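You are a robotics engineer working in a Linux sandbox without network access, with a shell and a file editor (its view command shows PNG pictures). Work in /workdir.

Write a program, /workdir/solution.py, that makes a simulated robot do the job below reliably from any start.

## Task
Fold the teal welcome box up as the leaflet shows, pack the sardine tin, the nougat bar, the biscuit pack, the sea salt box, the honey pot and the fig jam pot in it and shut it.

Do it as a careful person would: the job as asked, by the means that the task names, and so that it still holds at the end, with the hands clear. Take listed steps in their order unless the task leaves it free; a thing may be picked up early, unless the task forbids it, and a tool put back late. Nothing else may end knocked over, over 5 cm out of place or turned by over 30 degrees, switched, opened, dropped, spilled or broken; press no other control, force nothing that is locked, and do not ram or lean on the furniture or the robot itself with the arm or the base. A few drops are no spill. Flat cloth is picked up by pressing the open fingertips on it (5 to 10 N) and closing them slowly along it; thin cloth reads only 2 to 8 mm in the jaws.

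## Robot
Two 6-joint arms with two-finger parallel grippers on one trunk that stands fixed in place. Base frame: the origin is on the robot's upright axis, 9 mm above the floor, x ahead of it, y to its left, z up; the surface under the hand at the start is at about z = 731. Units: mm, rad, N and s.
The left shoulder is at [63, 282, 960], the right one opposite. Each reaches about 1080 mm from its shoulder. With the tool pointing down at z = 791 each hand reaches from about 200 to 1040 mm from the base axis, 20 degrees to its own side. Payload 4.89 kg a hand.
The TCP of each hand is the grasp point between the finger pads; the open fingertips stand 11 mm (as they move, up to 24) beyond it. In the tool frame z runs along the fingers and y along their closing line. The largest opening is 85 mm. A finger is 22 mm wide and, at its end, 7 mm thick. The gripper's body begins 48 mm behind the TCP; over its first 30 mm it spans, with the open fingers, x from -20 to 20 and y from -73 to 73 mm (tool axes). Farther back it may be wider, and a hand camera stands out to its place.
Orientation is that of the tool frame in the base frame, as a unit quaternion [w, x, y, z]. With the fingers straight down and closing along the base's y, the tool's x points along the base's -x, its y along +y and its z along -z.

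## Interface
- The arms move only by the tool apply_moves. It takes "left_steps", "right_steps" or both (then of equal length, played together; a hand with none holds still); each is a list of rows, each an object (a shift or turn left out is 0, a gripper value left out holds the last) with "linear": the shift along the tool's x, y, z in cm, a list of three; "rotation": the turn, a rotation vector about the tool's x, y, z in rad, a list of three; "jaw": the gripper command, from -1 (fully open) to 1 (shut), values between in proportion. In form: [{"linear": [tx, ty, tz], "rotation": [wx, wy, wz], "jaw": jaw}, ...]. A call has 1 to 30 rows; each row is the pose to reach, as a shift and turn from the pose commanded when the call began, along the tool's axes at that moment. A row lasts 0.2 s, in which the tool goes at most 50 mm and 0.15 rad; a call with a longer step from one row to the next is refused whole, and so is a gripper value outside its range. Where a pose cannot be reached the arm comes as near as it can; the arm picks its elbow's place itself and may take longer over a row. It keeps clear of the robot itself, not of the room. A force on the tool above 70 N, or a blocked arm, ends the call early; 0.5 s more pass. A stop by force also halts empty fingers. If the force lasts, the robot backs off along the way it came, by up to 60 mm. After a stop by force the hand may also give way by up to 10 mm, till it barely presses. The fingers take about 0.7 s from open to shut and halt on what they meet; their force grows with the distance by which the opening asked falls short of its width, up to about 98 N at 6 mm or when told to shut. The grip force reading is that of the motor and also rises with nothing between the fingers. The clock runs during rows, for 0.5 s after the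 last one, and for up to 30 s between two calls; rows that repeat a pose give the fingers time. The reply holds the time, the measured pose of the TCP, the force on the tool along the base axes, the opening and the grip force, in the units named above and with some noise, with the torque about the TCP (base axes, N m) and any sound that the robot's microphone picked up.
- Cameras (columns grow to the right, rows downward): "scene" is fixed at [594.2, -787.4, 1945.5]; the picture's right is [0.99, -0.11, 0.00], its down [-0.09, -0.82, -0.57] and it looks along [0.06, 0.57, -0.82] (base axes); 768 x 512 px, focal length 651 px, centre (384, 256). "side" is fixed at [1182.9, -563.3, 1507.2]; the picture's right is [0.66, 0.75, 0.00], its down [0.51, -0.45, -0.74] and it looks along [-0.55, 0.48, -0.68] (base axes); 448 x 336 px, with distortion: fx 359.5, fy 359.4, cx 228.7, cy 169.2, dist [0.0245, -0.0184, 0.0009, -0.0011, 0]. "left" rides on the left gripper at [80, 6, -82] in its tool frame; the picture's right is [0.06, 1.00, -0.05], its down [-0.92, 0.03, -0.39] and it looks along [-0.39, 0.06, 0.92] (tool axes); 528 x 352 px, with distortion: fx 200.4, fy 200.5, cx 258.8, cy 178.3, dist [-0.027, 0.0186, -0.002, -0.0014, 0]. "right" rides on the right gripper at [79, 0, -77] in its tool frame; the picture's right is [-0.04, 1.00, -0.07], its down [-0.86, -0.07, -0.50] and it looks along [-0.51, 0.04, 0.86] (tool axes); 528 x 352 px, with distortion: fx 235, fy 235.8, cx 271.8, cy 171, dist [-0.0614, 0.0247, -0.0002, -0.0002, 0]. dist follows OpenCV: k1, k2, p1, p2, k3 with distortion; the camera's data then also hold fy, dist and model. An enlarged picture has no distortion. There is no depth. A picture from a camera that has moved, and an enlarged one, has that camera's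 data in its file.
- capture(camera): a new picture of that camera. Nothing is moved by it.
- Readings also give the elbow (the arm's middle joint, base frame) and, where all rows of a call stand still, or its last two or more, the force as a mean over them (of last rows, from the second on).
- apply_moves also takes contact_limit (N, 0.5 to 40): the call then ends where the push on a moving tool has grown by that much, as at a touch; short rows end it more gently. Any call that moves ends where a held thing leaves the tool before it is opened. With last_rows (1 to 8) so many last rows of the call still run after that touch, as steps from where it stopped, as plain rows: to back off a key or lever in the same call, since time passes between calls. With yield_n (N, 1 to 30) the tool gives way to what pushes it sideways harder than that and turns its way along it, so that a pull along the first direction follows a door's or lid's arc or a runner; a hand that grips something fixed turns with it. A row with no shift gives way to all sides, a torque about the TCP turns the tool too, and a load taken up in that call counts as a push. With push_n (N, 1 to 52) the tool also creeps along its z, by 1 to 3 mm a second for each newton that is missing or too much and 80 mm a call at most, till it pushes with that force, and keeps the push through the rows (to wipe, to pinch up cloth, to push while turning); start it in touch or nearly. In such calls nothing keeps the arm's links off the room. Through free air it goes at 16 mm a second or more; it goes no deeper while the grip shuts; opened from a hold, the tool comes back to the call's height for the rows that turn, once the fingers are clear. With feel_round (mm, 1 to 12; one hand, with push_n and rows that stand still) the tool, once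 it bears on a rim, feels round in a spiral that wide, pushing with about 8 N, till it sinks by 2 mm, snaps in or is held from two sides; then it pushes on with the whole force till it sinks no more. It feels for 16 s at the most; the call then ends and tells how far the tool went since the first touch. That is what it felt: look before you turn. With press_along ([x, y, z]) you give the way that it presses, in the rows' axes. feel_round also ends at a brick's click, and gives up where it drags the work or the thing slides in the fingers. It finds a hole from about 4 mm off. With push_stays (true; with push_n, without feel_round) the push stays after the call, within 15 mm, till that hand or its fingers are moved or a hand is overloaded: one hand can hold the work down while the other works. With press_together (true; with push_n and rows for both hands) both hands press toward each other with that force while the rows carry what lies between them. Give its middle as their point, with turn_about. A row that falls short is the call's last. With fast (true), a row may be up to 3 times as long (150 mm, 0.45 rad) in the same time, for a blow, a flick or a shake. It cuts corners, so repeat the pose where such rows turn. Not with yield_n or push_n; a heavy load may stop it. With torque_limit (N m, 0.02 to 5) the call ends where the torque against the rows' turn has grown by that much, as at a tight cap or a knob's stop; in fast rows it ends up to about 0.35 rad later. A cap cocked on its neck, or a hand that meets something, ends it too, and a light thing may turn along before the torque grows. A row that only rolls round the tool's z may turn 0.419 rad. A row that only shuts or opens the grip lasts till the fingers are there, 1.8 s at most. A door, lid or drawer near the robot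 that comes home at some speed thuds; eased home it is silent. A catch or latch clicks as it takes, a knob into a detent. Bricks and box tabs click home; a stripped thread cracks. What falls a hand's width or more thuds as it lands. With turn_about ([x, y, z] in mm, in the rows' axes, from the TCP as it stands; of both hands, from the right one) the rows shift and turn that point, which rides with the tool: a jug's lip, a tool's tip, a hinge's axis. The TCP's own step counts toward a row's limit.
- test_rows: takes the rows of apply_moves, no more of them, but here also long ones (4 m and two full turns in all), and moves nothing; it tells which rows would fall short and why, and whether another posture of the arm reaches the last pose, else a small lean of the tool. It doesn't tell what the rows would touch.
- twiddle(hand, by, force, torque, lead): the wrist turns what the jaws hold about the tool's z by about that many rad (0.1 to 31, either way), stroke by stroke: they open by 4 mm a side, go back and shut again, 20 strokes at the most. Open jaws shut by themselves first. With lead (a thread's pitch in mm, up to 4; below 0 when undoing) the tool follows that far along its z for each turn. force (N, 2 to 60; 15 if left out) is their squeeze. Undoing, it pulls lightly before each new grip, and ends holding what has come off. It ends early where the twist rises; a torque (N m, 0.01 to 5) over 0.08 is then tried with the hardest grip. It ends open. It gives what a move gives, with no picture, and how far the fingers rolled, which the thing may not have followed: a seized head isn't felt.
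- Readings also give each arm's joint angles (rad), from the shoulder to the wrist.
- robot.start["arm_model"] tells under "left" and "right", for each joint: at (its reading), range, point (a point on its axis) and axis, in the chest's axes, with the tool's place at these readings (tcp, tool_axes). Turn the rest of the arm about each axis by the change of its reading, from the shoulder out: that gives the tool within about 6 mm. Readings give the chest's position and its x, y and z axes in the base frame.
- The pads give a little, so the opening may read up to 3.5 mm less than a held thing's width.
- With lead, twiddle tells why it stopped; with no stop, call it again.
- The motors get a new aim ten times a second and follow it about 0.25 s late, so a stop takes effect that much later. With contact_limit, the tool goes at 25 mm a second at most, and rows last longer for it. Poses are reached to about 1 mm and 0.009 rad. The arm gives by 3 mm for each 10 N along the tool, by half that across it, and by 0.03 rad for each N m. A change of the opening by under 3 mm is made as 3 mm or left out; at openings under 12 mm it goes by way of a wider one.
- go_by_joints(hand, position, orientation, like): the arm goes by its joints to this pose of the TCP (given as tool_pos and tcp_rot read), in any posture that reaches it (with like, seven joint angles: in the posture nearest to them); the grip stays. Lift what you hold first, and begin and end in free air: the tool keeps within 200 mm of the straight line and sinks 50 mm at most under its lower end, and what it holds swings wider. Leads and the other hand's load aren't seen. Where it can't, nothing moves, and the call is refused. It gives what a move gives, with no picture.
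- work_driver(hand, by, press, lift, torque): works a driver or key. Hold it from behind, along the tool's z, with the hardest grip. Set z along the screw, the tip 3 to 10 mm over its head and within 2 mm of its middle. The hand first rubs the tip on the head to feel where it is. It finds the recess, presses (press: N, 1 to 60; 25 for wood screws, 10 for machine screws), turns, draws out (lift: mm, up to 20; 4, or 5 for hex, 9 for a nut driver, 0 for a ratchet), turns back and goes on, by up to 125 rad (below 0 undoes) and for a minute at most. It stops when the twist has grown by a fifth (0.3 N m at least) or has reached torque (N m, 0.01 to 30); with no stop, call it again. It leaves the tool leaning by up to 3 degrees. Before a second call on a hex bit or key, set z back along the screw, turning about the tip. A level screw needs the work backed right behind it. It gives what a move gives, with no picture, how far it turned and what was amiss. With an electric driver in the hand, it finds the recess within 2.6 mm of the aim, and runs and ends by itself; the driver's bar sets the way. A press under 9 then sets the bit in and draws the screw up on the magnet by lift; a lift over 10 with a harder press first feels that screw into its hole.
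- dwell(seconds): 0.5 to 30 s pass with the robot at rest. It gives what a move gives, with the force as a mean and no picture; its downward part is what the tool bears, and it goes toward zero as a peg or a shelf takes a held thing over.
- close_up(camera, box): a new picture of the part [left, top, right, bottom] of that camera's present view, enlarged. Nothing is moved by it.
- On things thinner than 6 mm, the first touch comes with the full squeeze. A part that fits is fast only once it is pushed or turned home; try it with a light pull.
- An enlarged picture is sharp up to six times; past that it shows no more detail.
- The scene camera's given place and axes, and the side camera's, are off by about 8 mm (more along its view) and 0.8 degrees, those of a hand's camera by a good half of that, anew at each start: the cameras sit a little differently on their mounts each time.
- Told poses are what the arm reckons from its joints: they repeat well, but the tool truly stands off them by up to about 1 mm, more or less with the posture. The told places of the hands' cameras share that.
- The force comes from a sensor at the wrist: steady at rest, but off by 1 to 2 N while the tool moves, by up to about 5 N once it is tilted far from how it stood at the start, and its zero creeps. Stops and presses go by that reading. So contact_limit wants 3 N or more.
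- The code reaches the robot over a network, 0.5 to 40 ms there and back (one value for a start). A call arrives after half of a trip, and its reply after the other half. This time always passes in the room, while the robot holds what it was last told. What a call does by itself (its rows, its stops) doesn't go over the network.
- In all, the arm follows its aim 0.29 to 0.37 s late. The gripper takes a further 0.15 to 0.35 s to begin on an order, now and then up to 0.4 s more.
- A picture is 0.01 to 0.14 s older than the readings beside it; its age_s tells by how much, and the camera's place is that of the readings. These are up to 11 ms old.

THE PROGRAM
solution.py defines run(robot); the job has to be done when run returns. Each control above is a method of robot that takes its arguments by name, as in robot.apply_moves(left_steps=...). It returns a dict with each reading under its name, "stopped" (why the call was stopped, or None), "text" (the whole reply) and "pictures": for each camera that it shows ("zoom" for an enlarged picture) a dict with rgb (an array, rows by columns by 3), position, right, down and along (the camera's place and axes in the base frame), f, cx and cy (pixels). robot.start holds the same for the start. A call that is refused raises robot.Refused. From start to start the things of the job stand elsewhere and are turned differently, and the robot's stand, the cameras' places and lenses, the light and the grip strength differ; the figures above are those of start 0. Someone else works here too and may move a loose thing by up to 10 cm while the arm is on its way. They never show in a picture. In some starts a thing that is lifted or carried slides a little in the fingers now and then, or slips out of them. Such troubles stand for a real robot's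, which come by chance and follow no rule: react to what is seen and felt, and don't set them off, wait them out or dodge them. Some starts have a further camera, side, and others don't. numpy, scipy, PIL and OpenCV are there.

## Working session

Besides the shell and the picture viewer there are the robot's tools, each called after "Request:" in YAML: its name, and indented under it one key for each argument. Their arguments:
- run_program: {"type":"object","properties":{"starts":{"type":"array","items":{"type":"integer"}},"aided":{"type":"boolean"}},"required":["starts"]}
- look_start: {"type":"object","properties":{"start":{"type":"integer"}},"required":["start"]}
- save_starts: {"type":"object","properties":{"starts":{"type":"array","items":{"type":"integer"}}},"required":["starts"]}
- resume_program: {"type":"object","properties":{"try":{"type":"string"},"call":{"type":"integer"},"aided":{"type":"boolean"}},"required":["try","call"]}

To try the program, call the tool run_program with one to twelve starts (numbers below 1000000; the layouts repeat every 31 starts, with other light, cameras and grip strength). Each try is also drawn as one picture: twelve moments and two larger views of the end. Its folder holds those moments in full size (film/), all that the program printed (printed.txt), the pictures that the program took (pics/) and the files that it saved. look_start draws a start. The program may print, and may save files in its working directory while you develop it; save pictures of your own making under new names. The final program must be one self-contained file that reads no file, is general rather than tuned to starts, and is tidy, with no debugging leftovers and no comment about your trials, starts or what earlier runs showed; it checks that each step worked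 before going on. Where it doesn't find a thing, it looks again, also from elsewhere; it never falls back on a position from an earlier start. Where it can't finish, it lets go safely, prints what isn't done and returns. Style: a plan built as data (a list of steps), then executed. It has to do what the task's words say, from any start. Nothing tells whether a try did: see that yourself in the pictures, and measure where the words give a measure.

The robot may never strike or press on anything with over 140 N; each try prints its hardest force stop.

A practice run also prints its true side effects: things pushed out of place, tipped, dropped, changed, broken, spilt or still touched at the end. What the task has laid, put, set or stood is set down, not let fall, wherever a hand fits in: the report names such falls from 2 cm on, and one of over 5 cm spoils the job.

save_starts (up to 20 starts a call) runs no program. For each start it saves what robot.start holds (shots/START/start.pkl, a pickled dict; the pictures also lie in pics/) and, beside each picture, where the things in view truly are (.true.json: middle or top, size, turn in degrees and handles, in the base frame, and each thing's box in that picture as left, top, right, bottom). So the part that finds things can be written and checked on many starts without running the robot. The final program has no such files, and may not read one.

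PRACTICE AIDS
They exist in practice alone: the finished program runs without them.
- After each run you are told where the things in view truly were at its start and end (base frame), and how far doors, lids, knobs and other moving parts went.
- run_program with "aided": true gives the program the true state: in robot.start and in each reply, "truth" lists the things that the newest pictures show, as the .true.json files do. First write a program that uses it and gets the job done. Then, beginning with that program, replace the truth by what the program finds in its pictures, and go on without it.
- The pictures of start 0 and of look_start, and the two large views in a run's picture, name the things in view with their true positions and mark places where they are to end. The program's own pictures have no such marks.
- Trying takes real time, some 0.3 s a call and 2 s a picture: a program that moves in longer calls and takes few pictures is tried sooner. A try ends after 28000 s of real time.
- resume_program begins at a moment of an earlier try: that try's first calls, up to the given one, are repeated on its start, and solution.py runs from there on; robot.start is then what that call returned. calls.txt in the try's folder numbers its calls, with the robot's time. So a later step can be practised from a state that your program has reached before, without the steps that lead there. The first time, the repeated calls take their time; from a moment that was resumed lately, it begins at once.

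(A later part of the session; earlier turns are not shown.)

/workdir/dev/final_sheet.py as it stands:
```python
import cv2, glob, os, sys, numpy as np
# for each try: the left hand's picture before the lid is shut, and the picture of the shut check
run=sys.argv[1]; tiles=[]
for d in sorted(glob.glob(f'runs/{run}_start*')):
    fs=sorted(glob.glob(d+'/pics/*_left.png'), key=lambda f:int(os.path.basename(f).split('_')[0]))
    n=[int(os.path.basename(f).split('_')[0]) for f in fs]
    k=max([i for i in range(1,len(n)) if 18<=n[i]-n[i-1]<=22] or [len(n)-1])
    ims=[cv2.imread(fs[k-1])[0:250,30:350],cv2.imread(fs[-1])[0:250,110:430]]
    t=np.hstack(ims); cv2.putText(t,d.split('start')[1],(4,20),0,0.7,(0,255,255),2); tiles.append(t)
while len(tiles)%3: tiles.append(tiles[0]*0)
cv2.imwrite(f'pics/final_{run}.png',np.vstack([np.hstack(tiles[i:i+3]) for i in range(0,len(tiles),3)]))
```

Request:
run_program:
  starts: [160,161,162,163,164,165,166,167,168,169,170,171]

```text
start 160: the program ran to its end; ended at 876 s after 463 calls; force stops 0; side effects: none; picture: runs/096_start160/film.png
truly, at the start (base frame, mm): teal welcome box middle [798.0, 41.0, 742.0], turned 169.0 degrees; sardine tin middle [810.0, -365.0, 753.0], turned -141.0 degrees; teal welcome box inside top [797.0, 39.0, 744.0], turned 169.0 degrees; nougat bar middle [700.0, -348.0, 752.0], turned -55.0 degrees; biscuit pack middle [795.0, -507.0, 755.0], turned -29.0 degrees; sea salt box middle [732.0, 326.0, 759.0], turned -52.0 degrees; honey pot middle [947.0, 237.0, 761.0], turned 71.0 degrees; fig jam pot middle [739.0, 407.0, 761.0], turned 61.0 degrees; teal welcome box right lid wing middle [646.0, -153.0, 742.0], turned to 0.0 degrees (shut 90.0, open 0.0); teal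 welcome box right back ear middle [657.0, -44.0, 742.0], turned to 0.0 degrees (shut 90.0, open 0.0); teal welcome box right front ear middle [701.0, 175.0, 742.0], turned to -0.0 degrees (shut 90.0, open 0.0); teal welcome box right side middle [679.0, 65.0, 742.0], turned to 0.0 degrees (shut 90.0, open 0.0); teal welcome box lid middle [755.0, -172.0, 742.0], turned to 0.0 degrees (shut 90.0, open 0.0); teal welcome box lid flap middle [735.0, -272.0, 742.0], turned to 0.0 degrees (shut 90.0, open 0.0); teal welcome box back wall middle [776.0, -68.0, 742.0], turned to -0.0 degrees (shut 90.0, open 0.0); teal welcome box front wall middle [819.0, 150.0, 742.0], turned to -0.0 degrees (shut 90.0, open 0.0)
truly, at the end (base frame, mm): teal welcome box middle [776.0, 44.0, 742.0], turned 150.0 degrees; sardine tin middle [828.0, 48.0, 756.0], turned 150.0 degrees; teal welcome box inside top [775.0, 43.0, 744.0], turned 150.0 degrees; nougat bar middle [765.0, -22.0, 755.0], turned -30.0 degrees; biscuit pack middle [749.0, 99.0, 758.0], turned -30.0 degrees; sea salt box middle [709.0, 40.0, 762.0], turned -30.0 degrees; honey pot middle [812.0, -1.0, 764.0], turned 149.0 degrees; fig jam pot middle [762.0, 29.0, 764.0], turned 13.0 degrees
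truly, parts that move: teal welcome box right lid wing turns from 90 (shut) to 0 (open) degrees: 0 at the start, 0 to 150.6 on the way, 92.6 at the end; teal welcome box right back ear turns from 90 (shut) to 0 (open) degrees: 0 at the start, -61.7 to 114.7 on the way, 84 at the end; teal welcome box right front ear turns from 90 (shut) to 0 (open) degrees: -0 at the start, -61.8 to 112.5 on the way, 89.6 at the end; teal welcome box right side turns from 90 (shut) to 0 (open) degrees: 0 at the start, 0 to 157 on the way, 89.2 at the end; teal welcome box lid turns from 90 (shut) to 0 (open) degrees: 0 at the start, -0.8 to 90.4 on the way, 90.4 at the end; teal welcome box lid flap turns from 90 (shut) to 0 (open) degrees: 0 at the start, -0.9 to 116.9 on the way, 89.8 at the end; teal welcome box back wall turns from 90 (shut) to 0 (open) degrees: -0 at the start, -0 to 90.5 on the way, 89.9 at the end; teal welcome box front wall turns from 90 (shut) to 0 (open) degrees: -0 at the start, -0 to 90.6 on the way, 89.5 at the end
The box is folded, packed and shut.

start 161: the program ran to its end; ended at 845 s after 455 calls; force stops 0; side effects: none; picture: runs/096_start161/film.png
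truly, at the start (base frame, mm): teal welcome box middle [718.0, 176.0, 736.0], turned -166.0 degrees; sardine tin middle [953.0, -217.0, 746.0], turned -134.0 degrees; teal welcome box inside top [718.0, 174.0, 737.0], turned -166.0 degrees; nougat bar middle [862.0, -396.0, 745.0], turned -3.0 degrees; biscuit pack middle [753.0, -229.0, 749.0], turned 75.0 degrees; sea salt box middle [709.0, 551.0, 752.0], turned -16.0 degrees; honey pot middle [631.0, 445.0, 752.0], turned -144.0 degrees; fig jam pot middle [579.0, 370.0, 752.0], turned -96.0 degrees; tennis ball middle [794.0, 468.0, 771.0], turned -131.0 degrees; teal welcome box inner wall middle [678.0, 338.0, 736.0], turned to -0.0 degrees (shut 90.0, open 0.0); teal welcome box wall top middle [685.0, 311.0, 736.0], turned to -0.0 degrees (shut 90.0, open 0.0); grey lost property dish middle [794.0, 468.0, 747.0], turned -131.0 degrees; teal welcome box front wall middle [691.0, 284.0, 736.0], turned to -0.0 degrees (shut 90.0, open 0.0); teal welcome box right lid wing middle [662.0, -65.0, 736.0], turned to 0.0 degrees (shut 90.0, open 0.0); teal welcome box right front ear middle [574.0, 256.0, 736.0], turned to -0.0 degrees (shut 90.0, open 0.0); teal welcome box left front ear middle [809.0, 314.0, 736.0], turned to -0.0 degrees (shut 90.0, open 0.0)
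truly, at the end (base frame, mm): teal welcome box middle [716.0, 173.0, 736.0], turned -166.0 degrees; sardine tin middle [753.0, 216.0, 749.0], turned -166.0 degrees; teal welcome box inside top [717.0, 171.0, 737.0], turned -166.0 degrees; nougat bar middle [755.0, 119.0, 748.0], turned 14.0 degrees; biscuit pack middle [663.0, 190.0, 752.0], turned 14.0 degrees; sea salt box middle [672.0, 122.0, 755.0], turned 14.0 degrees; honey pot middle [774.0, 169.0, 755.0], turned 140.0 degrees; fig jam pot middle [717.0, 154.0, 755.0], turned -97.0 degrees; teal welcome box wall top middle [696.0, 254.0, 786.0], turned to 80.8 degrees (shut 90.0, open 0.0); teal welcome box right front ear middle [630.0, 237.0, 761.0], turned to 89.6 degrees (shut 90.0, open 0.0); teal welcome box front wall middle [695.0, 257.0, 761.0], turned to 89.5 degrees (shut 90.0, open 0.0); teal welcome box lid flap middle [698.0, 246.0, 765.0], turned to 87.1 degrees (shut 90.0, open 0.0); teal welcome box inner wall middle [697.0, 250.0, 762.0], turned to 98.2 degrees (shut 90.0, open 0.0); tennis ball middle [794.0, 468.0, 771.0], turned -131.0 degrees; teal welcome box left front ear middle [761.0, 270.0, 761.0], turned to 89.6 degrees (shut 90.0, open 0.0); teal welcome box lid middle [718.0, 166.0, 785.0], turned to 92.5 degrees (shut 90.0, open 0.0)
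truly, parts that move: teal welcome box inner wall turns from 90 (shut) to 0 (open) degrees: -0 at the start, -0 to 108.8 on the way, 98.2 at the end; teal welcome box wall top turns from 90 (shut) to 0 (open) degrees: -0 at the start, -0 to 98.7 on the way, 80.8 at the end; teal welcome box front wall turns from 90 (shut) to 0 (open) degrees: -0 at the start, -0 to 90.8 on the way, 89.5 at the end; teal welcome box right lid wing turns from 90 (shut) to 0 (open) degrees: 0 at the start, 0 to 131.4 on the way, 89.7 at the end; teal welcome box right front ear turns from 90 (shut) to 0 (open) degrees: -0 at the start, -67.9 to 113.1 on the way, 89.6 at the end; teal welcome box left front ear turns from 90 (shut) to 0 (open) degrees: -0 at the start, -68.2 to 113.5 on the way, 89.6 at the end; teal welcome box right side turns from 90 (shut) to 0 (open) degrees: 0 at the start, 0 to 158.6 on the way, 89.3 at the end; teal welcome box right back ear turns from 90 (shut) to 0 (open) degrees: 0 at the start, -67.9 to 115.3 on the way, 84.8 at the end
The box is folded, packed and shut.

start 162: the program ran to its end; ended at 889 s after 464 calls; force stops 0; side effects: none; picture: runs/096_start162/film.png
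truly, at the start (base frame, mm): teal welcome box middle [767.0, 137.0, 751.0], turned -168.0 degrees; sardine tin middle [714.0, 361.0, 761.0], turned -15.0 degrees; teal welcome box inside top [768.0, 136.0, 752.0], turned -168.0 degrees; nougat bar middle [697.0, -356.0, 761.0], turned 28.0 degrees; biscuit pack middle [828.0, 497.0, 765.0], turned 28.0 degrees; sea salt box middle [922.0, -230.0, 765.0], turned -29.0 degrees; honey pot middle [837.0, -313.0, 769.0], turned 2.0 degrees; fig jam pot middle [876.0, 403.0, 769.0], turned 139.0 degrees; teal welcome box right front ear middle [626.0, 223.0, 751.0], turned to -0.0 degrees (shut 90.0, open 0.0); teal welcome box right lid wing middle [704.0, -101.0, 751.0], turned to 0.0 degrees (shut 90.0, open 0.0); teal welcome box inner wall middle [733.0, 300.0, 751.0], turned to -0.0 degrees (shut 90.0, open 0.0); teal welcome box wall top middle [739.0, 274.0, 751.0], turned to -0.0 degrees (shut 90.0, open 0.0); teal welcome box right back ear middle [672.0, 4.0, 751.0], turned to 0.0 degrees (shut 90.0, open 0.0); teal welcome box front wall middle [744.0, 246.0, 751.0], turned to -0.0 degrees (shut 90.0, open 0.0); teal welcome box right side middle [649.0, 112.0, 751.0], turned to 0.0 degrees (shut 90.0, open 0.0); teal welcome box lid middle [812.0, -75.0, 751.0], turned to 0.0 degrees (shut 90.0, open 0.0)
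truly, at the end (base frame, mm): teal welcome box middle [765.0, 129.0, 751.0], turned -172.0 degrees; sardine tin middle [805.0, 169.0, 764.0], turned 8.0 degrees; teal welcome box inside top [765.0, 128.0, 752.0], turned -172.0 degrees; nougat bar middle [796.0, 73.0, 764.0], turned 8.0 degrees; biscuit pack middle [711.0, 156.0, 768.0], turned 8.0 degrees; sea salt box middle [717.0, 84.0, 768.0], turned 8.0 degrees; honey pot middle [822.0, 119.0, 772.0], turned 104.0 degrees; fig jam pot middle [764.0, 113.0, 772.0], turned 26.0 degrees; teal welcome box wall top middle [753.0, 212.0, 800.0], turned to 81.1 degrees (shut 90.0, open 0.0); teal welcome box front wall middle [753.0, 215.0, 776.0], turned to 89.5 degrees (shut 90.0, open 0.0); teal welcome box inner wall middle [754.0, 208.0, 777.0], turned to 97.9 degrees (shut 90.0, open 0.0); teal welcome box lid flap middle [754.0, 204.0, 779.0], turned to 86.9 degrees (shut 90.0, open 0.0); teal welcome box left front ear middle [820.0, 222.0, 775.0], turned to 89.6 degrees (shut 90.0, open 0.0)
truly, parts that move: teal welcome box right front ear turns from 90 (shut) to 0 (open) degrees: -0 at the start, -68.4 to 112.4 on the way, 89.6 at the end; teal welcome box right lid wing turns from 90 (shut) to 0 (open) degrees: 0 at the start, 0 to 127.8 on the way, 87.9 at the end; teal welcome box inner wall turns from 90 (shut) to 0 (open) degrees: -0 at the start, -0 to 109.1 on the way, 97.9 at the end; teal welcome box wall top turns from 90 (shut) to 0 (open) degrees: -0 at the start, -0 to 98.6 on the way, 81.1 at the end; teal welcome box right back ear turns from 90 (shut) to 0 (open) degrees: 0 at the start, -68.4 to 115.7 on the way, 84.4 at the end; teal welcome box front wall turns from 90 (shut) to 0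 (open) degrees: -0 at the start, -0 to 90.7 on the way, 89.5 at the end; teal welcome box right side turns from 90 (shut) to 0 (open) degrees: 0 at the start, 0 to 158.6 on the way, 89.7 at the end; teal welcome box lid turns from 90 (shut) to 0 (open) degrees: 0 at the start, -0.8 to 92.7 on the way, 92.7 at the end
The box is folded, packed and shut.

start 163: the program ran to its end; ended at 877 s after 454 calls; force stops 0; side effects: none; picture: runs/096_start163/film.png
truly, at the start (base frame, mm): teal welcome box middle [766.0, 94.0, 743.0], turned 165.0 degrees; sardine tin middle [1032.0, 308.0, 753.0], turned -3.0 degrees; teal welcome box inside top [766.0, 92.0, 744.0], turned 165.0 degrees; nougat bar middle [881.0, -466.0, 752.0], turned 13.0 degrees; biscuit pack middle [845.0, 335.0, 757.0], turned 149.0 degrees; sea salt box middle [922.0, -155.0, 758.0], turned 169.0 degrees; honey pot middle [795.0, 427.0, 759.0], turned -42.0 degrees; fig jam pot middle [652.0, -294.0, 759.0], turned -98.0 degrees; teal welcome box right lid wing middle [603.0, -91.0, 743.0], turned to 0.0 degrees (shut 90.0, open 0.0); teal welcome box right front ear middle [678.0, 233.0, 743.0], turned to -0.0 degrees (shut 90.0, open 0.0); teal welcome box lid flap middle [686.0, -214.0, 743.0], turned to 0.0 degrees (shut 90.0, open 0.0); teal welcome box lid middle [711.0, -116.0, 743.0], turned to -0.0 degrees (shut 90.0, open 0.0); teal welcome box right back ear middle [621.0, 17.0, 743.0], turned to 0.0 degrees (shut 90.0, open 0.0); teal welcome box inner wall middle [808.0, 255.0, 743.0], turned to -0.0 degrees (shut 90.0, open 0.0); teal welcome box right side middle [649.0, 125.0, 743.0], turned to -0.0 degrees (shut 90.0, open 0.0); teal welcome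 box wall top middle [801.0, 229.0, 743.0], turned to -0.0 degrees (shut 90.0, open 0.0)
truly, at the end (base frame, mm): teal welcome box middle [754.0, 71.0, 743.0], turned -179.0 degrees; sardine tin middle [794.0, 104.0, 756.0], turned 1.0 degrees; teal welcome box inside top [754.0, 70.0, 744.0], turned -179.0 degrees; nougat bar middle [779.0, 9.0, 755.0], turned 1.0 degrees; biscuit pack middle [703.0, 104.0, 760.0], turned -179.0 degrees; sea salt box middle [698.0, 33.0, 761.0], turned -177.0 degrees; honey pot middle [809.0, 54.0, 762.0], turned -134.0 degrees; fig jam pot middle [751.0, 51.0, 762.0], turned -50.0 degrees; teal welcome box wall top middle [752.0, 155.0, 792.0], turned to 80.7 degrees (shut 90.0, open 0.0); teal welcome box right front ear middle [684.0, 153.0, 768.0], turned to 89.6 degrees (shut 90.0, open 0.0)
truly, parts that move: teal welcome box right lid wing turns from 90 (shut) to 0 (open) degrees: 0 at the start, 0 to 129 on the way, 89.5 at the end; teal welcome box right front ear turns from 90 (shut) to 0 (open) degrees: -0 at the start, -64.3 to 112.3 on the way, 89.6 at the end; teal welcome box lid flap turns from 90 (shut) to 0 (open) degrees: 0 at the start, -1.5 to 116.7 on the way, 87.4 at the end; teal welcome box lid turns from 90 (shut) to 0 (open) degrees: -0 at the start, -0.2 to 92.2 on the way, 92.2 at the end; teal welcome box right back ear turns from 90 (shut) to 0 (open) degrees: 0 at the start, -64.2 to 117.1 on the way, 84.6 at the end; teal welcome box inner wall turns from 90 (shut) to 0 (open) degrees: -0 at the start, -0 to 108.6 on the way, 98.3 at the end; teal welcome box right side turns from 90 (shut) to 0 (open) degrees: -0 at the start, -0 to 156.9 on the way, 89.2 at the end; teal welcome box wall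 top turns from 90 (shut) to 0 (open) degrees: -0 at the start, -0 to 99.1 on the way, 80.7 at the end
The box is folded, packed and shut.

start 164: the program ran to its end; ended at 905 s after 470 calls; force stops 0; side effects: none; picture: runs/096_start164/film.png
truly, at the start (base frame, mm): teal welcome box middle [772.0, 17.0, 740.0], turned 175.0 degrees; sardine tin middle [690.0, 272.0, 749.0], turned 71.0 degrees; teal welcome box inside top [772.0, 15.0, 741.0], turned 175.0 degrees; nougat bar middle [921.0, -416.0, 749.0], turned 34.0 degrees; biscuit pack middle [1007.0, -448.0, 753.0], turned -17.0 degrees; sea salt box middle [799.0, -402.0, 756.0], turned 175.0 degrees; honey pot middle [813.0, 264.0, 758.0], turned 157.0 degrees; fig jam pot middle [655.0, 383.0, 758.0], turned 93.0 degrees; teal welcome box right front ear middle [662.0, 140.0, 740.0], turned to -0.0 degrees (shut 90.0, open 0.0); teal welcome box right side middle [651.0, 28.0, 740.0], turned to 0.0 degrees (shut 90.0, open 0.0); teal welcome box front wall middle [782.0, 128.0, 740.0], turned to -0.0 degrees (shut 90.0, open 0.0); teal welcome box wall top middle [784.0, 155.0, 740.0], turned to -0.0 degrees (shut 90.0, open 0.0); teal welcome box inner wall middle [787.0, 183.0, 740.0], turned to -0.0 degrees (shut 90.0, open 0.0); teal welcome box right back ear middle [641.0, -82.0, 740.0], turned to 0.0 degrees (shut 90.0, open 0.0); teal welcome box back wall middle [762.0, -94.0, 740.0], turned to -0.0 degrees (shut 90.0, open 0.0)
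truly, at the end (base frame, mm): teal welcome box middle [739.0, -14.0, 740.0], turned 174.0 degrees; sardine tin middle [783.0, 13.0, 752.0], turned -6.0 degrees; teal welcome box inside top [739.0, -16.0, 741.0], turned 174.0 degrees; nougat bar middle [756.0, -77.0, 752.0], turned -6.0 degrees; biscuit pack middle [693.0, 23.0, 756.0], turned -6.0 degrees; sea salt box middle [680.0, -45.0, 759.0], turned 174.0 degrees; honey pot middle [791.0, -38.0, 761.0], turned 75.0 degrees; fig jam pot middle [733.0, -32.0, 761.0], turned 70.0 degrees
truly, parts that move: teal welcome box right front ear turns from 90 (shut) to 0 (open) degrees: -0 at the start, -68.6 to 112.2 on the way, 89.6 at the end; teal welcome box right side turns from 90 (shut) to 0 (open) degrees: 0 at the start, 0 to 158.1 on the way, 89.5 at the end; teal welcome box front wall turns from 90 (shut) to 0 (open) degrees: -0 at the start, -0 to 90.8 on the way, 89.5 at the end; teal welcome box wall top turns from 90 (shut) to 0 (open) degrees: -0 at the start, -0 to 99 on the way, 80.6 at the end; teal welcome box inner wall turns from 90 (shut) to 0 (open) degrees: -0 at the start, -0 to 109.4 on the way, 98.4 at the end; teal welcome box right back ear turns from 90 (shut) to 0 (open) degrees: 0 at the start, -68.6 to 115.1 on the way, 84.2 at the end; teal welcome box back wall turns from 90 (shut) to 0 (open) degrees: -0 at the start, -0.1 to 90.5 on the way, 87.4 at the end; teal welcome box lid flap turns from 90 (shut) to 0 (open) degrees: 0 at the start, -2.1 to 116.5 on the way, 87.1 at the end
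The box is folded, packed and shut.

start 165: the program ran to its end; ended at 1057 s after 565 calls; force stops 0; side effects: none; picture: runs/096_start165/film.png
truly, at the start (base frame, mm): teal welcome box middle [760.0, 6.0, 733.0], turned 180.0 degrees; sardine tin middle [836.0, 305.0, 742.0], turned -91.0 degrees; teal welcome box inside top [760.0, 5.0, 735.0], turned 180.0 degrees; nougat bar middle [695.0, 248.0, 743.0], turned 127.0 degrees; biscuit pack middle [903.0, -340.0, 748.0], turned 139.0 degrees; sea salt box middle [716.0, 444.0, 748.0], turned -52.0 degrees; honey pot middle [818.0, -356.0, 750.0], turned 1.0 degrees; fig jam pot middle [713.0, -361.0, 750.0], turned -112.0 degrees; teal welcome box inner wall middle [761.0, 173.0, 733.0], turned to -0.0 degrees (shut 90.0, open 0.0); teal welcome box right front ear middle [639.0, 120.0, 733.0], turned to -0.0 degrees (shut 90.0, open 0.0); teal welcome box wall top middle [761.0, 146.0, 733.0], turned to -0.0 degrees (shut 90.0, open 0.0); teal welcome box right lid wing middle [647.0, -213.0, 733.0], turned to 0.0 degrees (shut 90.0, open 0.0); teal welcome box front wall middle [760.0, 118.0, 733.0], turned to -0.0 degrees (shut 90.0, open 0.0); teal welcome box right back ear middle [638.0, -103.0, 733.0], turned to 0.0 degrees (shut 90.0, open 0.0); tennis ball middle [913.0, 412.0, 769.0], turned -35.0 degrees; grey lost property dish middle [913.0, 412.0, 744.0], turned -35.0 degrees
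truly, at the end (base frame, mm): teal welcome box middle [740.0, 49.0, 733.0], turned 180.0 degrees; sardine tin middle [786.0, 81.0, 745.0], turned 0.0 degrees; teal welcome box inside top [740.0, 47.0, 735.0], turned 180.0 degrees; nougat bar middle [764.0, -13.0, 746.0], turned -180.0 degrees; biscuit pack middle [689.0, 83.0, 751.0], turned 179.0 degrees; sea salt box middle [685.0, 12.0, 751.0], turned -90.0 degrees; honey pot middle [795.0, 30.0, 753.0], turned 84.0 degrees; fig jam pot middle [736.0, 30.0, 753.0], turned -53.0 degrees; teal welcome box wall top middle [741.0, 132.0, 783.0], turned to 80.8 degrees (shut 90.0, open 0.0); teal welcome box right front ear middle [673.0, 133.0, 758.0], turned to 89.6 degrees (shut 90.0, open 0.0)
truly, parts that move: teal welcome box inner wall turns from 90 (shut) to 0 (open) degrees: -0 at the start, -0 to 108.6 on the way, 98.2 at the end; teal welcome box right front ear turns from 90 (shut) to 0 (open) degrees: -0 at the start, -60.4 to 113.8 on the way, 89.6 at the end; teal welcome box wall top turns from 90 (shut) to 0 (open) degrees: -0 at the start, -0 to 98.6 on the way, 80.8 at the end; teal welcome box right lid wing turns from 90 (shut) to 0 (open) degrees: 0 at the start, 0 to 129.4 on the way, 88.7 at the end; teal welcome box front wall turns from 90 (shut) to 0 (open) degrees: -0 at the start, -0 to 90.6 on the way, 89.5 at the end; teal welcome box right back ear turns from 90 (shut) to 0 (open) degrees: 0 at the start, -60.4 to 114.9 on the way, 83.7 at the end; teal welcome box lid flap turns from 90 (shut) to 0 (open) degrees: 0 at the start, -1.3 to 116.6 on the way, 87.6 at the end; teal welcome box right side turns from 90 (shut) to 0 (open) degrees: 0 at the start, 0 to 156.3 on the way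, 89.2 at the end
The box is folded, packed and shut.

start 166: the program ran to its end; ended at 908 s after 505 calls; force stops 0; side effects: none; picture: runs/096_start166/film.png
truly, at the start (base frame, mm): teal welcome box middle [718.0, 46.0, 747.0], turned 161.0 degrees; sardine tin middle [975.0, -193.0, 756.0], turned 29.0 degrees; teal welcome box inside top [717.0, 45.0, 748.0], turned 161.0 degrees; nougat bar middle [738.0, -381.0, 757.0], turned 39.0 degrees; biscuit pack middle [616.0, 556.0, 760.0], turned 8.0 degrees; sea salt box middle [924.0, -318.0, 761.0], turned 158.0 degrees; honey pot middle [577.0, 396.0, 763.0], turned -145.0 degrees; fig jam pot middle [865.0, 409.0, 763.0], turned 156.0 degrees; teal welcome box right lid wing middle [541.0, -126.0, 747.0], turned to 0.0 degrees (shut 90.0, open 0.0); teal welcome box lid middle [647.0, -159.0, 747.0], turned to 0.0 degrees (shut 90.0, open 0.0); teal welcome box right front ear middle [640.0, 192.0, 747.0], turned to -0.0 degrees (shut 90.0, open 0.0); teal welcome box right back ear middle [567.0, -19.0, 747.0], turned to 0.0 degrees (shut 90.0, open 0.0); teal welcome box lid flap middle [614.0, -255.0, 747.0], turned to 0.0 degrees (shut 90.0, open 0.0); teal welcome box back wall middle [682.0, -59.0, 747.0], turned to -0.0 degrees (shut 90.0, open 0.0); teal welcome box right side middle [603.0, 86.0, 747.0], turned to 0.0 degrees (shut 90.0, open 0.0); teal welcome box left lid wing middle [751.0, -198.0, 747.0], turned to 0.0 degrees (shut 90.0, open 0.0)
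truly, at the end (base frame, mm): teal welcome box middle [715.0, 47.0, 747.0], turned 161.0 degrees; sardine tin middle [767.0, 62.0, 759.0], turned -20.0 degrees; teal welcome box inside top [715.0, 45.0, 748.0], turned 161.0 degrees; nougat bar middle [717.0, -20.0, 760.0], turned -20.0 degrees; biscuit pack middle [678.0, 95.0, 763.0], turned -20.0 degrees; sea salt box middle [651.0, 29.0, 764.0], turned 160.0 degrees; honey pot middle [762.0, 11.0, 766.0], turned 104.0 degrees; fig jam pot middle [707.0, 30.0, 766.0], turned 116.0 degrees; tennis ball middle [729.0, 533.0, 782.0], turned -78.0 degrees; grey lost property dish middle [729.0, 533.0, 758.0], turned -78.0 degrees; teal welcome box right front ear middle [679.0, 148.0, 772.0], turned to 89.6 degrees (shut 90.0, open 0.0); teal welcome box wall top middle [743.0, 126.0, 797.0], turned to 80.5 degrees (shut 90.0, open 0.0)
truly, parts that move: teal welcome box right lid wing turns from 90 (shut) to 0 (open) degrees: 0 at the start, 0 to 129.7 on the way, 88.8 at the end; teal welcome box lid turns from 90 (shut) to 0 (open) degrees: 0 at the start, 0 to 92.8 on the way, 92.8 at the end; teal welcome box right front ear turns from 90 (shut) to 0 (open) degrees: -0 at the start, -69.9 to 110.5 on the way, 89.6 at the end; teal welcome box right back ear turns from 90 (shut) to 0 (open) degrees: 0 at the start, -69.8 to 116 on the way, 83.9 at the end; teal welcome box lid flap turns from 90 (shut) to 0 (open) degrees: 0 at the start, -1.1 to 116.7 on the way, 86.9 at the end; teal welcome box back wall turns from 90 (shut) to 0 (open) degrees: -0 at the start, -0.1 to 90.5 on the way, 87.4 at the end; teal welcome box right side turns from 90 (shut) to 0 (open) degrees: 0 at the start, 0 to 159.1 on the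 way, 89.4 at the end; teal welcome box left lid wing turns from 90 (shut) to 0 (open) degrees: 0 at the start, 0 to 132.6 on the way, 88.9 at the end
Trying again: it slipped out of the fingers.
The box is folded, packed and shut.

start 167: the program ran to its end; ended at 863 s after 446 calls; force stops 0; side effects: none; picture: runs/096_start167/film.png
truly, at the start (base frame, mm): teal welcome box middle [787.0, 23.0, 745.0], turned 163.0 degrees; sardine tin middle [740.0, -367.0, 755.0], turned -17.0 degrees; teal welcome box inside top [787.0, 22.0, 746.0], turned 163.0 degrees; nougat bar middle [630.0, -375.0, 755.0], turned -140.0 degrees; biscuit pack middle [736.0, 294.0, 759.0], turned -6.0 degrees; sea salt box middle [847.0, 332.0, 760.0], turned -23.0 degrees; honey pot middle [821.0, 241.0, 762.0], turned 21.0 degrees; fig jam pot middle [986.0, -350.0, 762.0], turned -27.0 degrees; teal welcome box lid flap middle [693.0, -281.0, 745.0], turned to 0.0 degrees (shut 90.0, open 0.0); teal welcome box right lid wing middle [616.0, -154.0, 745.0], turned to 0.0 degrees (shut 90.0, open 0.0); teal welcome box lid middle [723.0, -184.0, 745.0], turned to 0.0 degrees (shut 90.0, open 0.0); teal welcome box right back ear middle [639.0, -46.0, 745.0], turned to 0.0 degrees (shut 90.0, open 0.0); teal welcome box left lid wing middle [828.0, -220.0, 745.0], turned to 0.0 degrees (shut 90.0, open 0.0); teal welcome box back wall middle [754.0, -83.0, 745.0], turned to -0.0 degrees (shut 90.0, open 0.0)
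truly, at the end (base frame, mm): teal welcome box middle [766.0, 4.0, 745.0], turned 147.0 degrees; sardine tin middle [819.0, 6.0, 758.0], turned -33.0 degrees; teal welcome box inside top [765.0, 3.0, 746.0], turned 147.0 degrees; nougat bar middle [752.0, -62.0, 758.0], turned 148.0 degrees; biscuit pack middle [741.0, 60.0, 762.0], turned -33.0 degrees; sea salt box middle [699.0, 2.0, 763.0], turned -33.0 degrees; honey pot middle [800.0, -43.0, 765.0], turned 93.0 degrees; fig jam pot middle [751.0, -14.0, 765.0], turned 0.0 degrees
truly, parts that move: teal welcome box lid flap turns from 90 (shut) to 0 (open) degrees: 0 at the start, -1.3 to 113.2 on the way, 87.2 at the end; teal welcome box right lid wing turns from 90 (shut) to 0 (open) degrees: 0 at the start, 0 to 130.5 on the way, 87.9 at the end; teal welcome box lid turns from 90 (shut) to 0 (open) degrees: 0 at the start, 0 to 92.4 on the way, 92.4 at the end; teal welcome box right back ear turns from 90 (shut) to 0 (open) degrees: 0 at the start, -63.6 to 116.3 on the way, 88.5 at the end; teal welcome box left lid wing turns from 90 (shut) to 0 (open) degrees: 0 at the start, 0 to 167.9 on the way, 90.5 at the end; teal welcome box back wall turns from 90 (shut) to 0 (open) degrees: -0 at the start, -0.1 to 90.5 on the way, 87.4 at the end; teal welcome box right front ear turns from 90 (shut) to 0 (open) degrees: -0 at the start, -63.6 to 112.7 on the way, 89.6 at the end; teal welcome box right side turns from 90 (shut) to 0 (open) degrees: 0 at the start, 0 to 157.2 on the way, 89.2 at the end
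The box is folded, packed and shut.

start 168: the program ran to its end; ended at 867 s after 457 calls; force stops 0; side effects: none; picture: runs/096_start168/film.png
truly, at the start (base frame, mm): teal welcome box middle [711.0, 33.0, 740.0], turned -177.0 degrees; sardine tin middle [1054.0, -274.0, 750.0], turned 179.0 degrees; teal welcome box inside top [712.0, 31.0, 741.0], turned -177.0 degrees; nougat bar middle [750.0, 278.0, 749.0], turned 88.0 degrees; biscuit pack middle [780.0, -466.0, 753.0], turned 120.0 degrees; sea salt box middle [948.0, -241.0, 756.0], turned -77.0 degrees; honey pot middle [706.0, 401.0, 758.0], turned 107.0 degrees; fig jam pot middle [630.0, 349.0, 758.0], turned -138.0 degrees; teal welcome box right lid wing middle [613.0, -193.0, 740.0], turned to 0.0 degrees (shut 90.0, open 0.0); teal welcome box right front ear middle [584.0, 139.0, 740.0], turned to -0.0 degrees (shut 90.0, open 0.0); teal welcome box right back ear middle [597.0, -84.0, 740.0], turned to 0.0 degrees (shut 90.0, open 0.0); teal welcome box inner wall middle [702.0, 199.0, 740.0], turned to -0.0 degrees (shut 90.0, open 0.0); teal welcome box wall top middle [704.0, 172.0, 740.0], turned to -0.0 degrees (shut 90.0, open 0.0); teal welcome box lid middle [723.0, -184.0, 740.0], turned to 0.0 degrees (shut 90.0, open 0.0); teal welcome box front wall middle [705.0, 144.0, 740.0], turned to -0.0 degrees (shut 90.0, open 0.0); teal welcome box right side middle [590.0, 26.0, 740.0], turned to -0.0 degrees (shut 90.0, open 0.0)
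truly, at the end (base frame, mm): teal welcome box middle [714.0, 20.0, 740.0], turned -169.0 degrees; sardine tin middle [751.0, 62.0, 753.0], turned -169.0 degrees; teal welcome box inside top [715.0, 18.0, 741.0], turned -169.0 degrees; nougat bar middle [750.0, -35.0, 752.0], turned -169.0 degrees; biscuit pack middle [660.0, 43.0, 756.0], turned -169.0 degrees; sea salt box middle [669.0, -27.0, 759.0], turned 11.0 degrees; honey pot middle [772.0, 14.0, 761.0], turned 28.0 degrees; fig jam pot middle [716.0, 3.0, 761.0], turned -158.0 degrees
truly, parts that move: teal welcome box right lid wing turns from 90 (shut) to 0 (open) degrees: 0 at the start, 0 to 130.8 on the way, 89.3 at the end; teal welcome box right front ear turns from 90 (shut) to 0 (open) degrees: -0 at the start, -73.4 to 110.6 on the way, 89.6 at the end; teal welcome box right back ear turns from 90 (shut) to 0 (open) degrees: 0 at the start, -73.4 to 115.7 on the way, 83.6 at the end; teal welcome box inner wall turns from 90 (shut) to 0 (open) degrees: -0 at the start, -0 to 109.7 on the way, 98.2 at the end; teal welcome box wall top turns from 90 (shut) to 0 (open) degrees: -0 at the start, -0 to 99.1 on the way, 80.9 at the end; teal welcome box lid turns from 90 (shut) to 0 (open) degrees: 0 at the start, 0 to 92.8 on the way, 92.8 at the end; teal welcome box front wall turns from 90 (shut) to 0 (open) degrees: -0 at the start, -0 to 90.8 on the way, 89.5 at the end; teal welcome box right side turns from 90 (shut) to 0 (open) degrees: -0 at the start, -0 to 159.6 on the way, 89.3 at the end
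The box is folded, packed and shut.

start 169: the program ran to its end; ended at 859 s after 432 calls; force stops 0; side effects: none; picture: runs/096_start169/film.png
truly, at the start (base frame, mm): teal welcome box middle [749.0, 105.0, 749.0], turned -176.0 degrees; sardine tin middle [617.0, 453.0, 759.0], turned 1.0 degrees; teal welcome box inside top [749.0, 103.0, 751.0], turned -176.0 degrees; nougat bar middle [774.0, -381.0, 758.0], turned 84.0 degrees; biscuit pack middle [697.0, -303.0, 763.0], turned -132.0 degrees; sea salt box middle [637.0, 350.0, 763.0], turned 73.0 degrees; honey pot middle [715.0, 443.0, 767.0], turned -165.0 degrees; fig jam pot middle [987.0, -278.0, 767.0], turned 8.0 degrees; tennis ball middle [848.0, 456.0, 785.0], turned 2.0 degrees; teal welcome box inner wall middle [736.0, 271.0, 749.0], turned to -0.0 degrees (shut 90.0, open 0.0); teal welcome box right lid wing middle [656.0, -124.0, 749.0], turned to 0.0 degrees (shut 90.0, open 0.0); grey lost property dish middle [848.0, 456.0, 761.0], turned 2.0 degrees; teal welcome box wall top middle [738.0, 244.0, 749.0], turned to -0.0 degrees (shut 90.0, open 0.0); teal welcome box lid flap middle [774.0, -213.0, 749.0], turned to 0.0 degrees (shut 90.0, open 0.0); teal welcome box front wall middle [741.0, 216.0, 749.0], turned to -0.0 degrees (shut 90.0, open 0.0); teal welcome box right front ear middle [620.0, 207.0, 749.0], turned to -0.0 degrees (shut 90.0, open 0.0)
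truly, at the end (base frame, mm): teal welcome box middle [749.0, 109.0, 749.0], turned -176.0 degrees; sardine tin middle [788.0, 144.0, 762.0], turned 4.0 degrees; nougat bar middle [777.0, 50.0, 761.0], turned 4.0 degrees; biscuit pack middle [695.0, 139.0, 766.0], turned -176.0 degrees; sea salt box middle [696.0, 67.0, 766.0], turned 94.0 degrees; honey pot middle [805.0, 95.0, 770.0], turned 106.0 degrees; fig jam pot middle [748.0, 88.0, 770.0], turned 70.0 degrees; teal welcome box wall top middle [743.0, 192.0, 799.0], turned to 81.3 degrees (shut 90.0, open 0.0); teal welcome box right front ear middle [676.0, 188.0, 774.0], turned to 89.6 degrees (shut 90.0, open 0.0); tennis ball middle [848.0, 456.0, 785.0], turned 2.0 degrees; teal welcome box front wall middle [743.0, 196.0, 774.0], turned to 89.5 degrees (shut 90.0, open 0.0); teal welcome box inner wall middle [743.0, 189.0, 775.0], turned to 97.7 degrees (shut 90.0, open 0.0); teal welcome box lid flap middle [744.0, 184.0, 778.0], turned to 87.0 degrees (shut 90.0, open 0.0); grey lost property dish middle [848.0, 456.0, 761.0], turned 2.0 degrees
truly, parts that move: teal welcome box inner wall turns from 90 (shut) to 0 (open) degrees: -0 at the start, -0 to 107.6 on the way, 97.7 at the end; teal welcome box right lid wing turns from 90 (shut) to 0 (open) degrees: 0 at the start, 0 to 131.3 on the way, 89.1 at the end; teal welcome box wall top turns from 90 (shut) to 0 (open) degrees: -0 at the start, -0 to 98.7 on the way, 81.3 at the end; teal welcome box lid flap turns from 90 (shut) to 0 (open) degrees: 0 at the start, -1.2 to 114.3 on the way, 87 at the end; teal welcome box front wall turns from 90 (shut) to 0 (open) degrees: -0 at the start, -0 to 90.6 on the way, 89.5 at the end; teal welcome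 box right front ear turns from 90 (shut) to 0 (open) degrees: -0 at the start, -69.4 to 112.7 on the way, 89.6 at the end; teal welcome box right side turns from 90 (shut) to 0 (open) degrees: 0 at the start, 0 to 158.8 on the way, 89.2 at the end; teal welcome box right back ear turns from 90 (shut) to 0 (open) degrees: 0 at the start, -69.4 to 116.1 on the way, 83.6 at the end
The box is folded, packed and shut.

start 170: the program ran to its end; ended at 921 s after 470 calls; force stops 0; side effects: none; picture: runs/096_start170/film.png
truly, at the start (base frame, mm): teal welcome box middle [795.0, 68.0, 748.0], turned -174.0 degrees; sardine tin middle [704.0, 375.0, 757.0], turned 153.0 degrees; teal welcome box inside top [795.0, 66.0, 749.0], turned -174.0 degrees; nougat bar middle [676.0, 459.0, 757.0], turned 39.0 degrees; biscuit pack middle [864.0, -306.0, 761.0], turned 139.0 degrees; sea salt box middle [671.0, -268.0, 762.0], turned 60.0 degrees; honey pot middle [654.0, 295.0, 765.0], turned -164.0 degrees; fig jam pot middle [712.0, -417.0, 765.0], turned -1.0 degrees; teal welcome box right lid wing middle [708.0, -163.0, 748.0], turned to 0.0 degrees (shut 90.0, open 0.0); teal welcome box lid middle [819.0, -148.0, 748.0], turned to 0.0 degrees (shut 90.0, open 0.0); teal welcome box right back ear middle [687.0, -55.0, 748.0], turned to 0.0 degrees (shut 90.0, open 0.0); teal welcome box lid flap middle [829.0, -249.0, 748.0], turned to 0.0 degrees (shut 90.0, open 0.0); teal welcome box back wall middle [807.0, -43.0, 748.0], turned to -0.0 degrees (shut 90.0, open 0.0); teal welcome box right front ear middle [663.0, 167.0, 748.0], turned to -0.0 degrees (shut 90.0, open 0.0); teal welcome box left lid wing middle [929.0, -140.0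, 748.0], turned to 0.0 degrees (shut 90.0, open 0.0); teal welcome box right side middle [675.0, 55.0, 748.0], turned to 0.0 degrees (shut 90.0, open 0.0)
truly, at the end (base frame, mm): teal welcome box middle [765.0, 69.0, 748.0], turned -174.0 degrees; sardine tin middle [809.0, 108.0, 760.0], turned -174.0 degrees; teal welcome box inside top [765.0, 67.0, 749.0], turned -174.0 degrees; nougat bar middle [795.0, 12.0, 760.0], turned 6.0 degrees; biscuit pack middle [710.0, 97.0, 764.0], turned -174.0 degrees; sea salt box middle [715.0, 25.0, 765.0], turned 6.0 degrees; honey pot middle [822.0, 58.0, 768.0], turned 128.0 degrees; fig jam pot middle [763.0, 51.0, 768.0], turned 64.0 degrees; teal welcome box wall top middle [756.0, 152.0, 797.0], turned to 81.2 degrees (shut 90.0, open 0.0); teal welcome box right front ear middle [689.0, 145.0, 773.0], turned to 89.6 degrees (shut 90.0, open 0.0)
truly, parts that move: teal welcome box right lid wing turns from 90 (shut) to 0 (open) degrees: 0 at the start, 0 to 131.5 on the way, 89.9 at the end; teal welcome box lid turns from 90 (shut) to 0 (open) degrees: 0 at the start, -0.7 to 90 on the way, 90 at the end; teal welcome box right back ear turns from 90 (shut) to 0 (open) degrees: 0 at the start, -60.6 to 115.5 on the way, 83.4 at the end; teal welcome box lid flap turns from 90 (shut) to 0 (open) degrees: 0 at the start, -1.3 to 116.2 on the way, 90.1 at the end; teal welcome box back wall turns from 90 (shut) to 0 (open) degrees: -0 at the start, -0.1 to 90.5 on the way, 90.1 at the end; teal welcome box right front ear turns from 90 (shut) to 0 (open) degrees: -0 at the start, -60.7 to 113.7 on the way, 89.6 at the end; teal welcome box left lid wing turns from 90 (shut) to 0 (open) degrees: 0 at the start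, 0 to 134.2 on the way, 90.7 at the end; teal welcome box right side turns from 90 (shut) to 0 (open) degrees: 0 at the start, 0 to 156.4 on the way, 89.1 at the end
The box is folded, packed and shut.

start 171: the program ran to its end; ended at 957 s after 493 calls; force stops 0; side effects: none; picture: runs/096_start171/film.png
truly, at the start (base frame, mm): teal welcome box middle [736.0, -135.0, 736.0], turned 176.0 degrees; sardine tin middle [601.0, -516.0, 746.0], turned -57.0 degrees; teal welcome box inside top [736.0, -136.0, 738.0], turned 176.0 degrees; nougat bar middle [803.0, 115.0, 747.0], turned -80.0 degrees; biscuit pack middle [680.0, 99.0, 750.0], turned -136.0 degrees; sea salt box middle [625.0, -715.0, 751.0], turned 103.0 degrees; honey pot middle [674.0, 240.0, 752.0], turned -146.0 degrees; fig jam pot middle [797.0, -654.0, 752.0], turned -18.0 degrees; teal welcome box right front ear middle [624.0, -14.0, 736.0], turned to -0.0 degrees (shut 90.0, open 0.0); teal welcome box right lid wing middle [609.0, -346.0, 736.0], turned to 0.0 degrees (shut 90.0, open 0.0); teal welcome box lid flap middle [713.0, -453.0, 736.0], turned to 0.0 degrees (shut 90.0, open 0.0); teal welcome box lid middle [720.0, -351.0, 736.0], turned to 0.0 degrees (shut 90.0, open 0.0); teal welcome box inner wall middle [749.0, 31.0, 736.0], turned to -0.0 degrees (shut 90.0, open 0.0); teal welcome box wall top middle [747.0, 4.0, 736.0], turned to -0.0 degrees (shut 90.0, open 0.0); teal welcome box front wall middle [745.0, -24.0, 736.0], turned to -0.0 degrees (shut 90.0, open 0.0); teal welcome box right side middle [616.0, -126.0, 736.0], turned to 0.0 degrees (shut 90.0, open 0.0)
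truly, at the end (base frame, mm): teal welcome box middle [712.0, -137.0, 736.0], turned 180.0 degrees; sardine tin middle [754.0, -106.0, 749.0], turned -1.0 degrees; teal welcome box inside top [712.0, -139.0, 738.0], turned 180.0 degrees; nougat bar middle [736.0, -200.0, 750.0], turned 179.0 degrees; biscuit pack middle [661.0, -103.0, 753.0], turned 180.0 degrees; sea salt box middle [657.0, -175.0, 754.0], turned 180.0 degrees; honey pot middle [767.0, -157.0, 755.0], turned -102.0 degrees; fig jam pot middle [709.0, -157.0, 755.0], turned 67.0 degrees; teal welcome box right back ear middle [642.0, -220.0, 761.0], turned to 89.4 degrees (shut 90.0, open 0.0); teal welcome box back wall middle [711.0, -225.0, 761.0], turned to 87.4 degrees (shut 90.0, open 0.0); teal welcome box lid middle [712.0, -144.0, 785.0], turned to 92.5 degrees (shut 90.0, open 0.0); teal welcome box right lid wing middle [619.0, -140.0, 766.0], turned to 88.4 degrees (shut 90.0, open 0.0); teal welcome box left back ear middle [780.0, -221.0, 761.0], turned to 89.4 degrees (shut 90.0, open 0.0); teal welcome box right side middle [615.0, -137.0, 761.0], turned to 89.2 degrees (shut 90.0, open 0.0)
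truly, parts that move: teal welcome box right front ear turns from 90 (shut) to 0 (open) degrees: -0 at the start, -57.4 to 113.4 on the way, 89.6 at the end; teal welcome box right lid wing turns from 90 (shut) to 0 (open) degrees: 0 at the start, 0 to 133.3 on the way, 88.4 at the end; teal welcome box lid flap turns from 90 (shut) to 0 (open) degrees: 0 at the start, -2 to 116.9 on the way, 87.1 at the end; teal welcome box lid turns from 90 (shut) to 0 (open) degrees: 0 at the start, 0 to 92.5 on the way, 92.5 at the end; teal welcome box inner wall turns from 90 (shut) to 0 (open) degrees: -0 at the start, -0 to 109.2 on the way, 98.1 at the end; teal welcome box wall top turns from 90 (shut) to 0 (open) degrees: -0 at the start, -0 to 98.5 on the way, 80.9 at the end; teal welcome box front wall turns from 90 (shut) to 0 (open) degrees: -0 at the start, -0 to 90.6 on the way, 89.5 at the end; teal welcome box right side turns from 90 (shut) to 0 (open) degrees: 0 at the start, 0 to 155.4 on the way, 89.2 at the end
The box is folded, packed and shut.
```

```bash
cd /workdir && cmp solution.py solution_096.py && echo same && wc -l solution.py && python3 -m py_compile solution.py && python3 dev/final_sheet.py 096; ls -la pics/final_096.png; grep -nE "open\(|pickle|imwrite|\.save\(|truth" solution.py | head
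```

```text
same
1996 solution.py
-rw-r--r-- 1 agent agent 3082679 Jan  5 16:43 pics/final_096.png
```

View /workdir/pics/final_096.png

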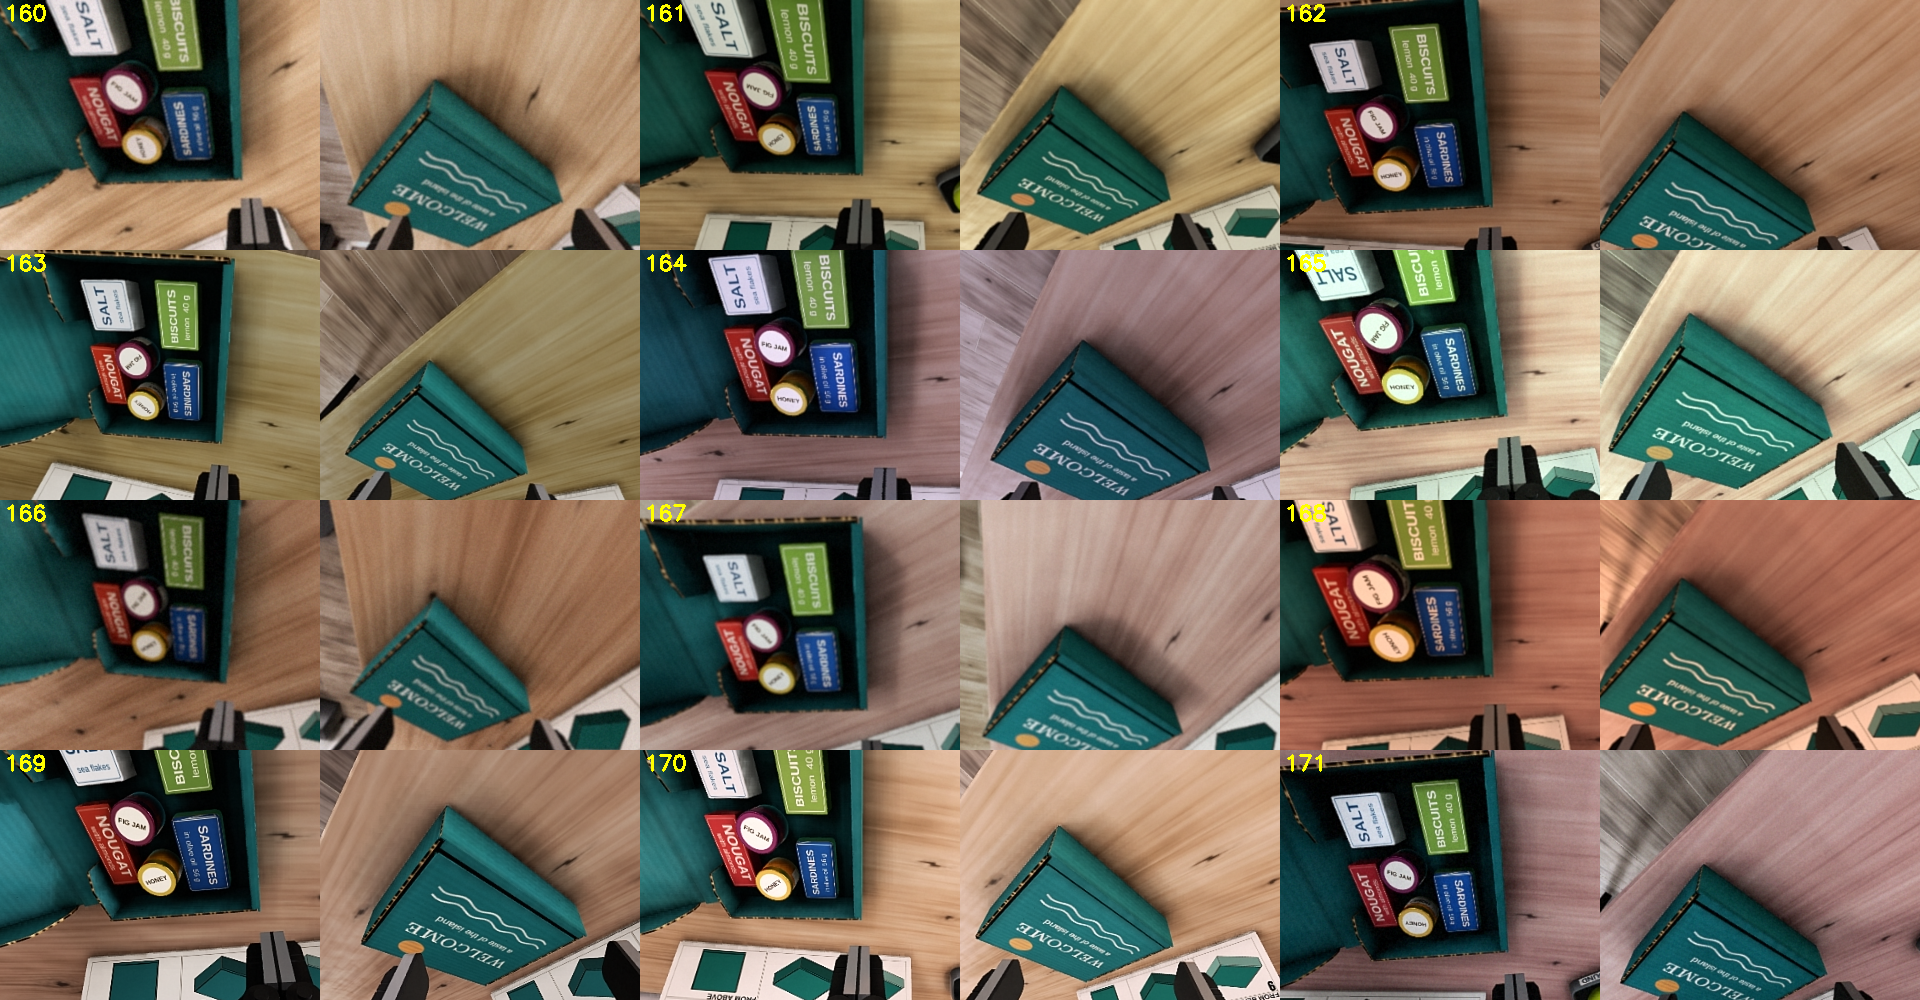

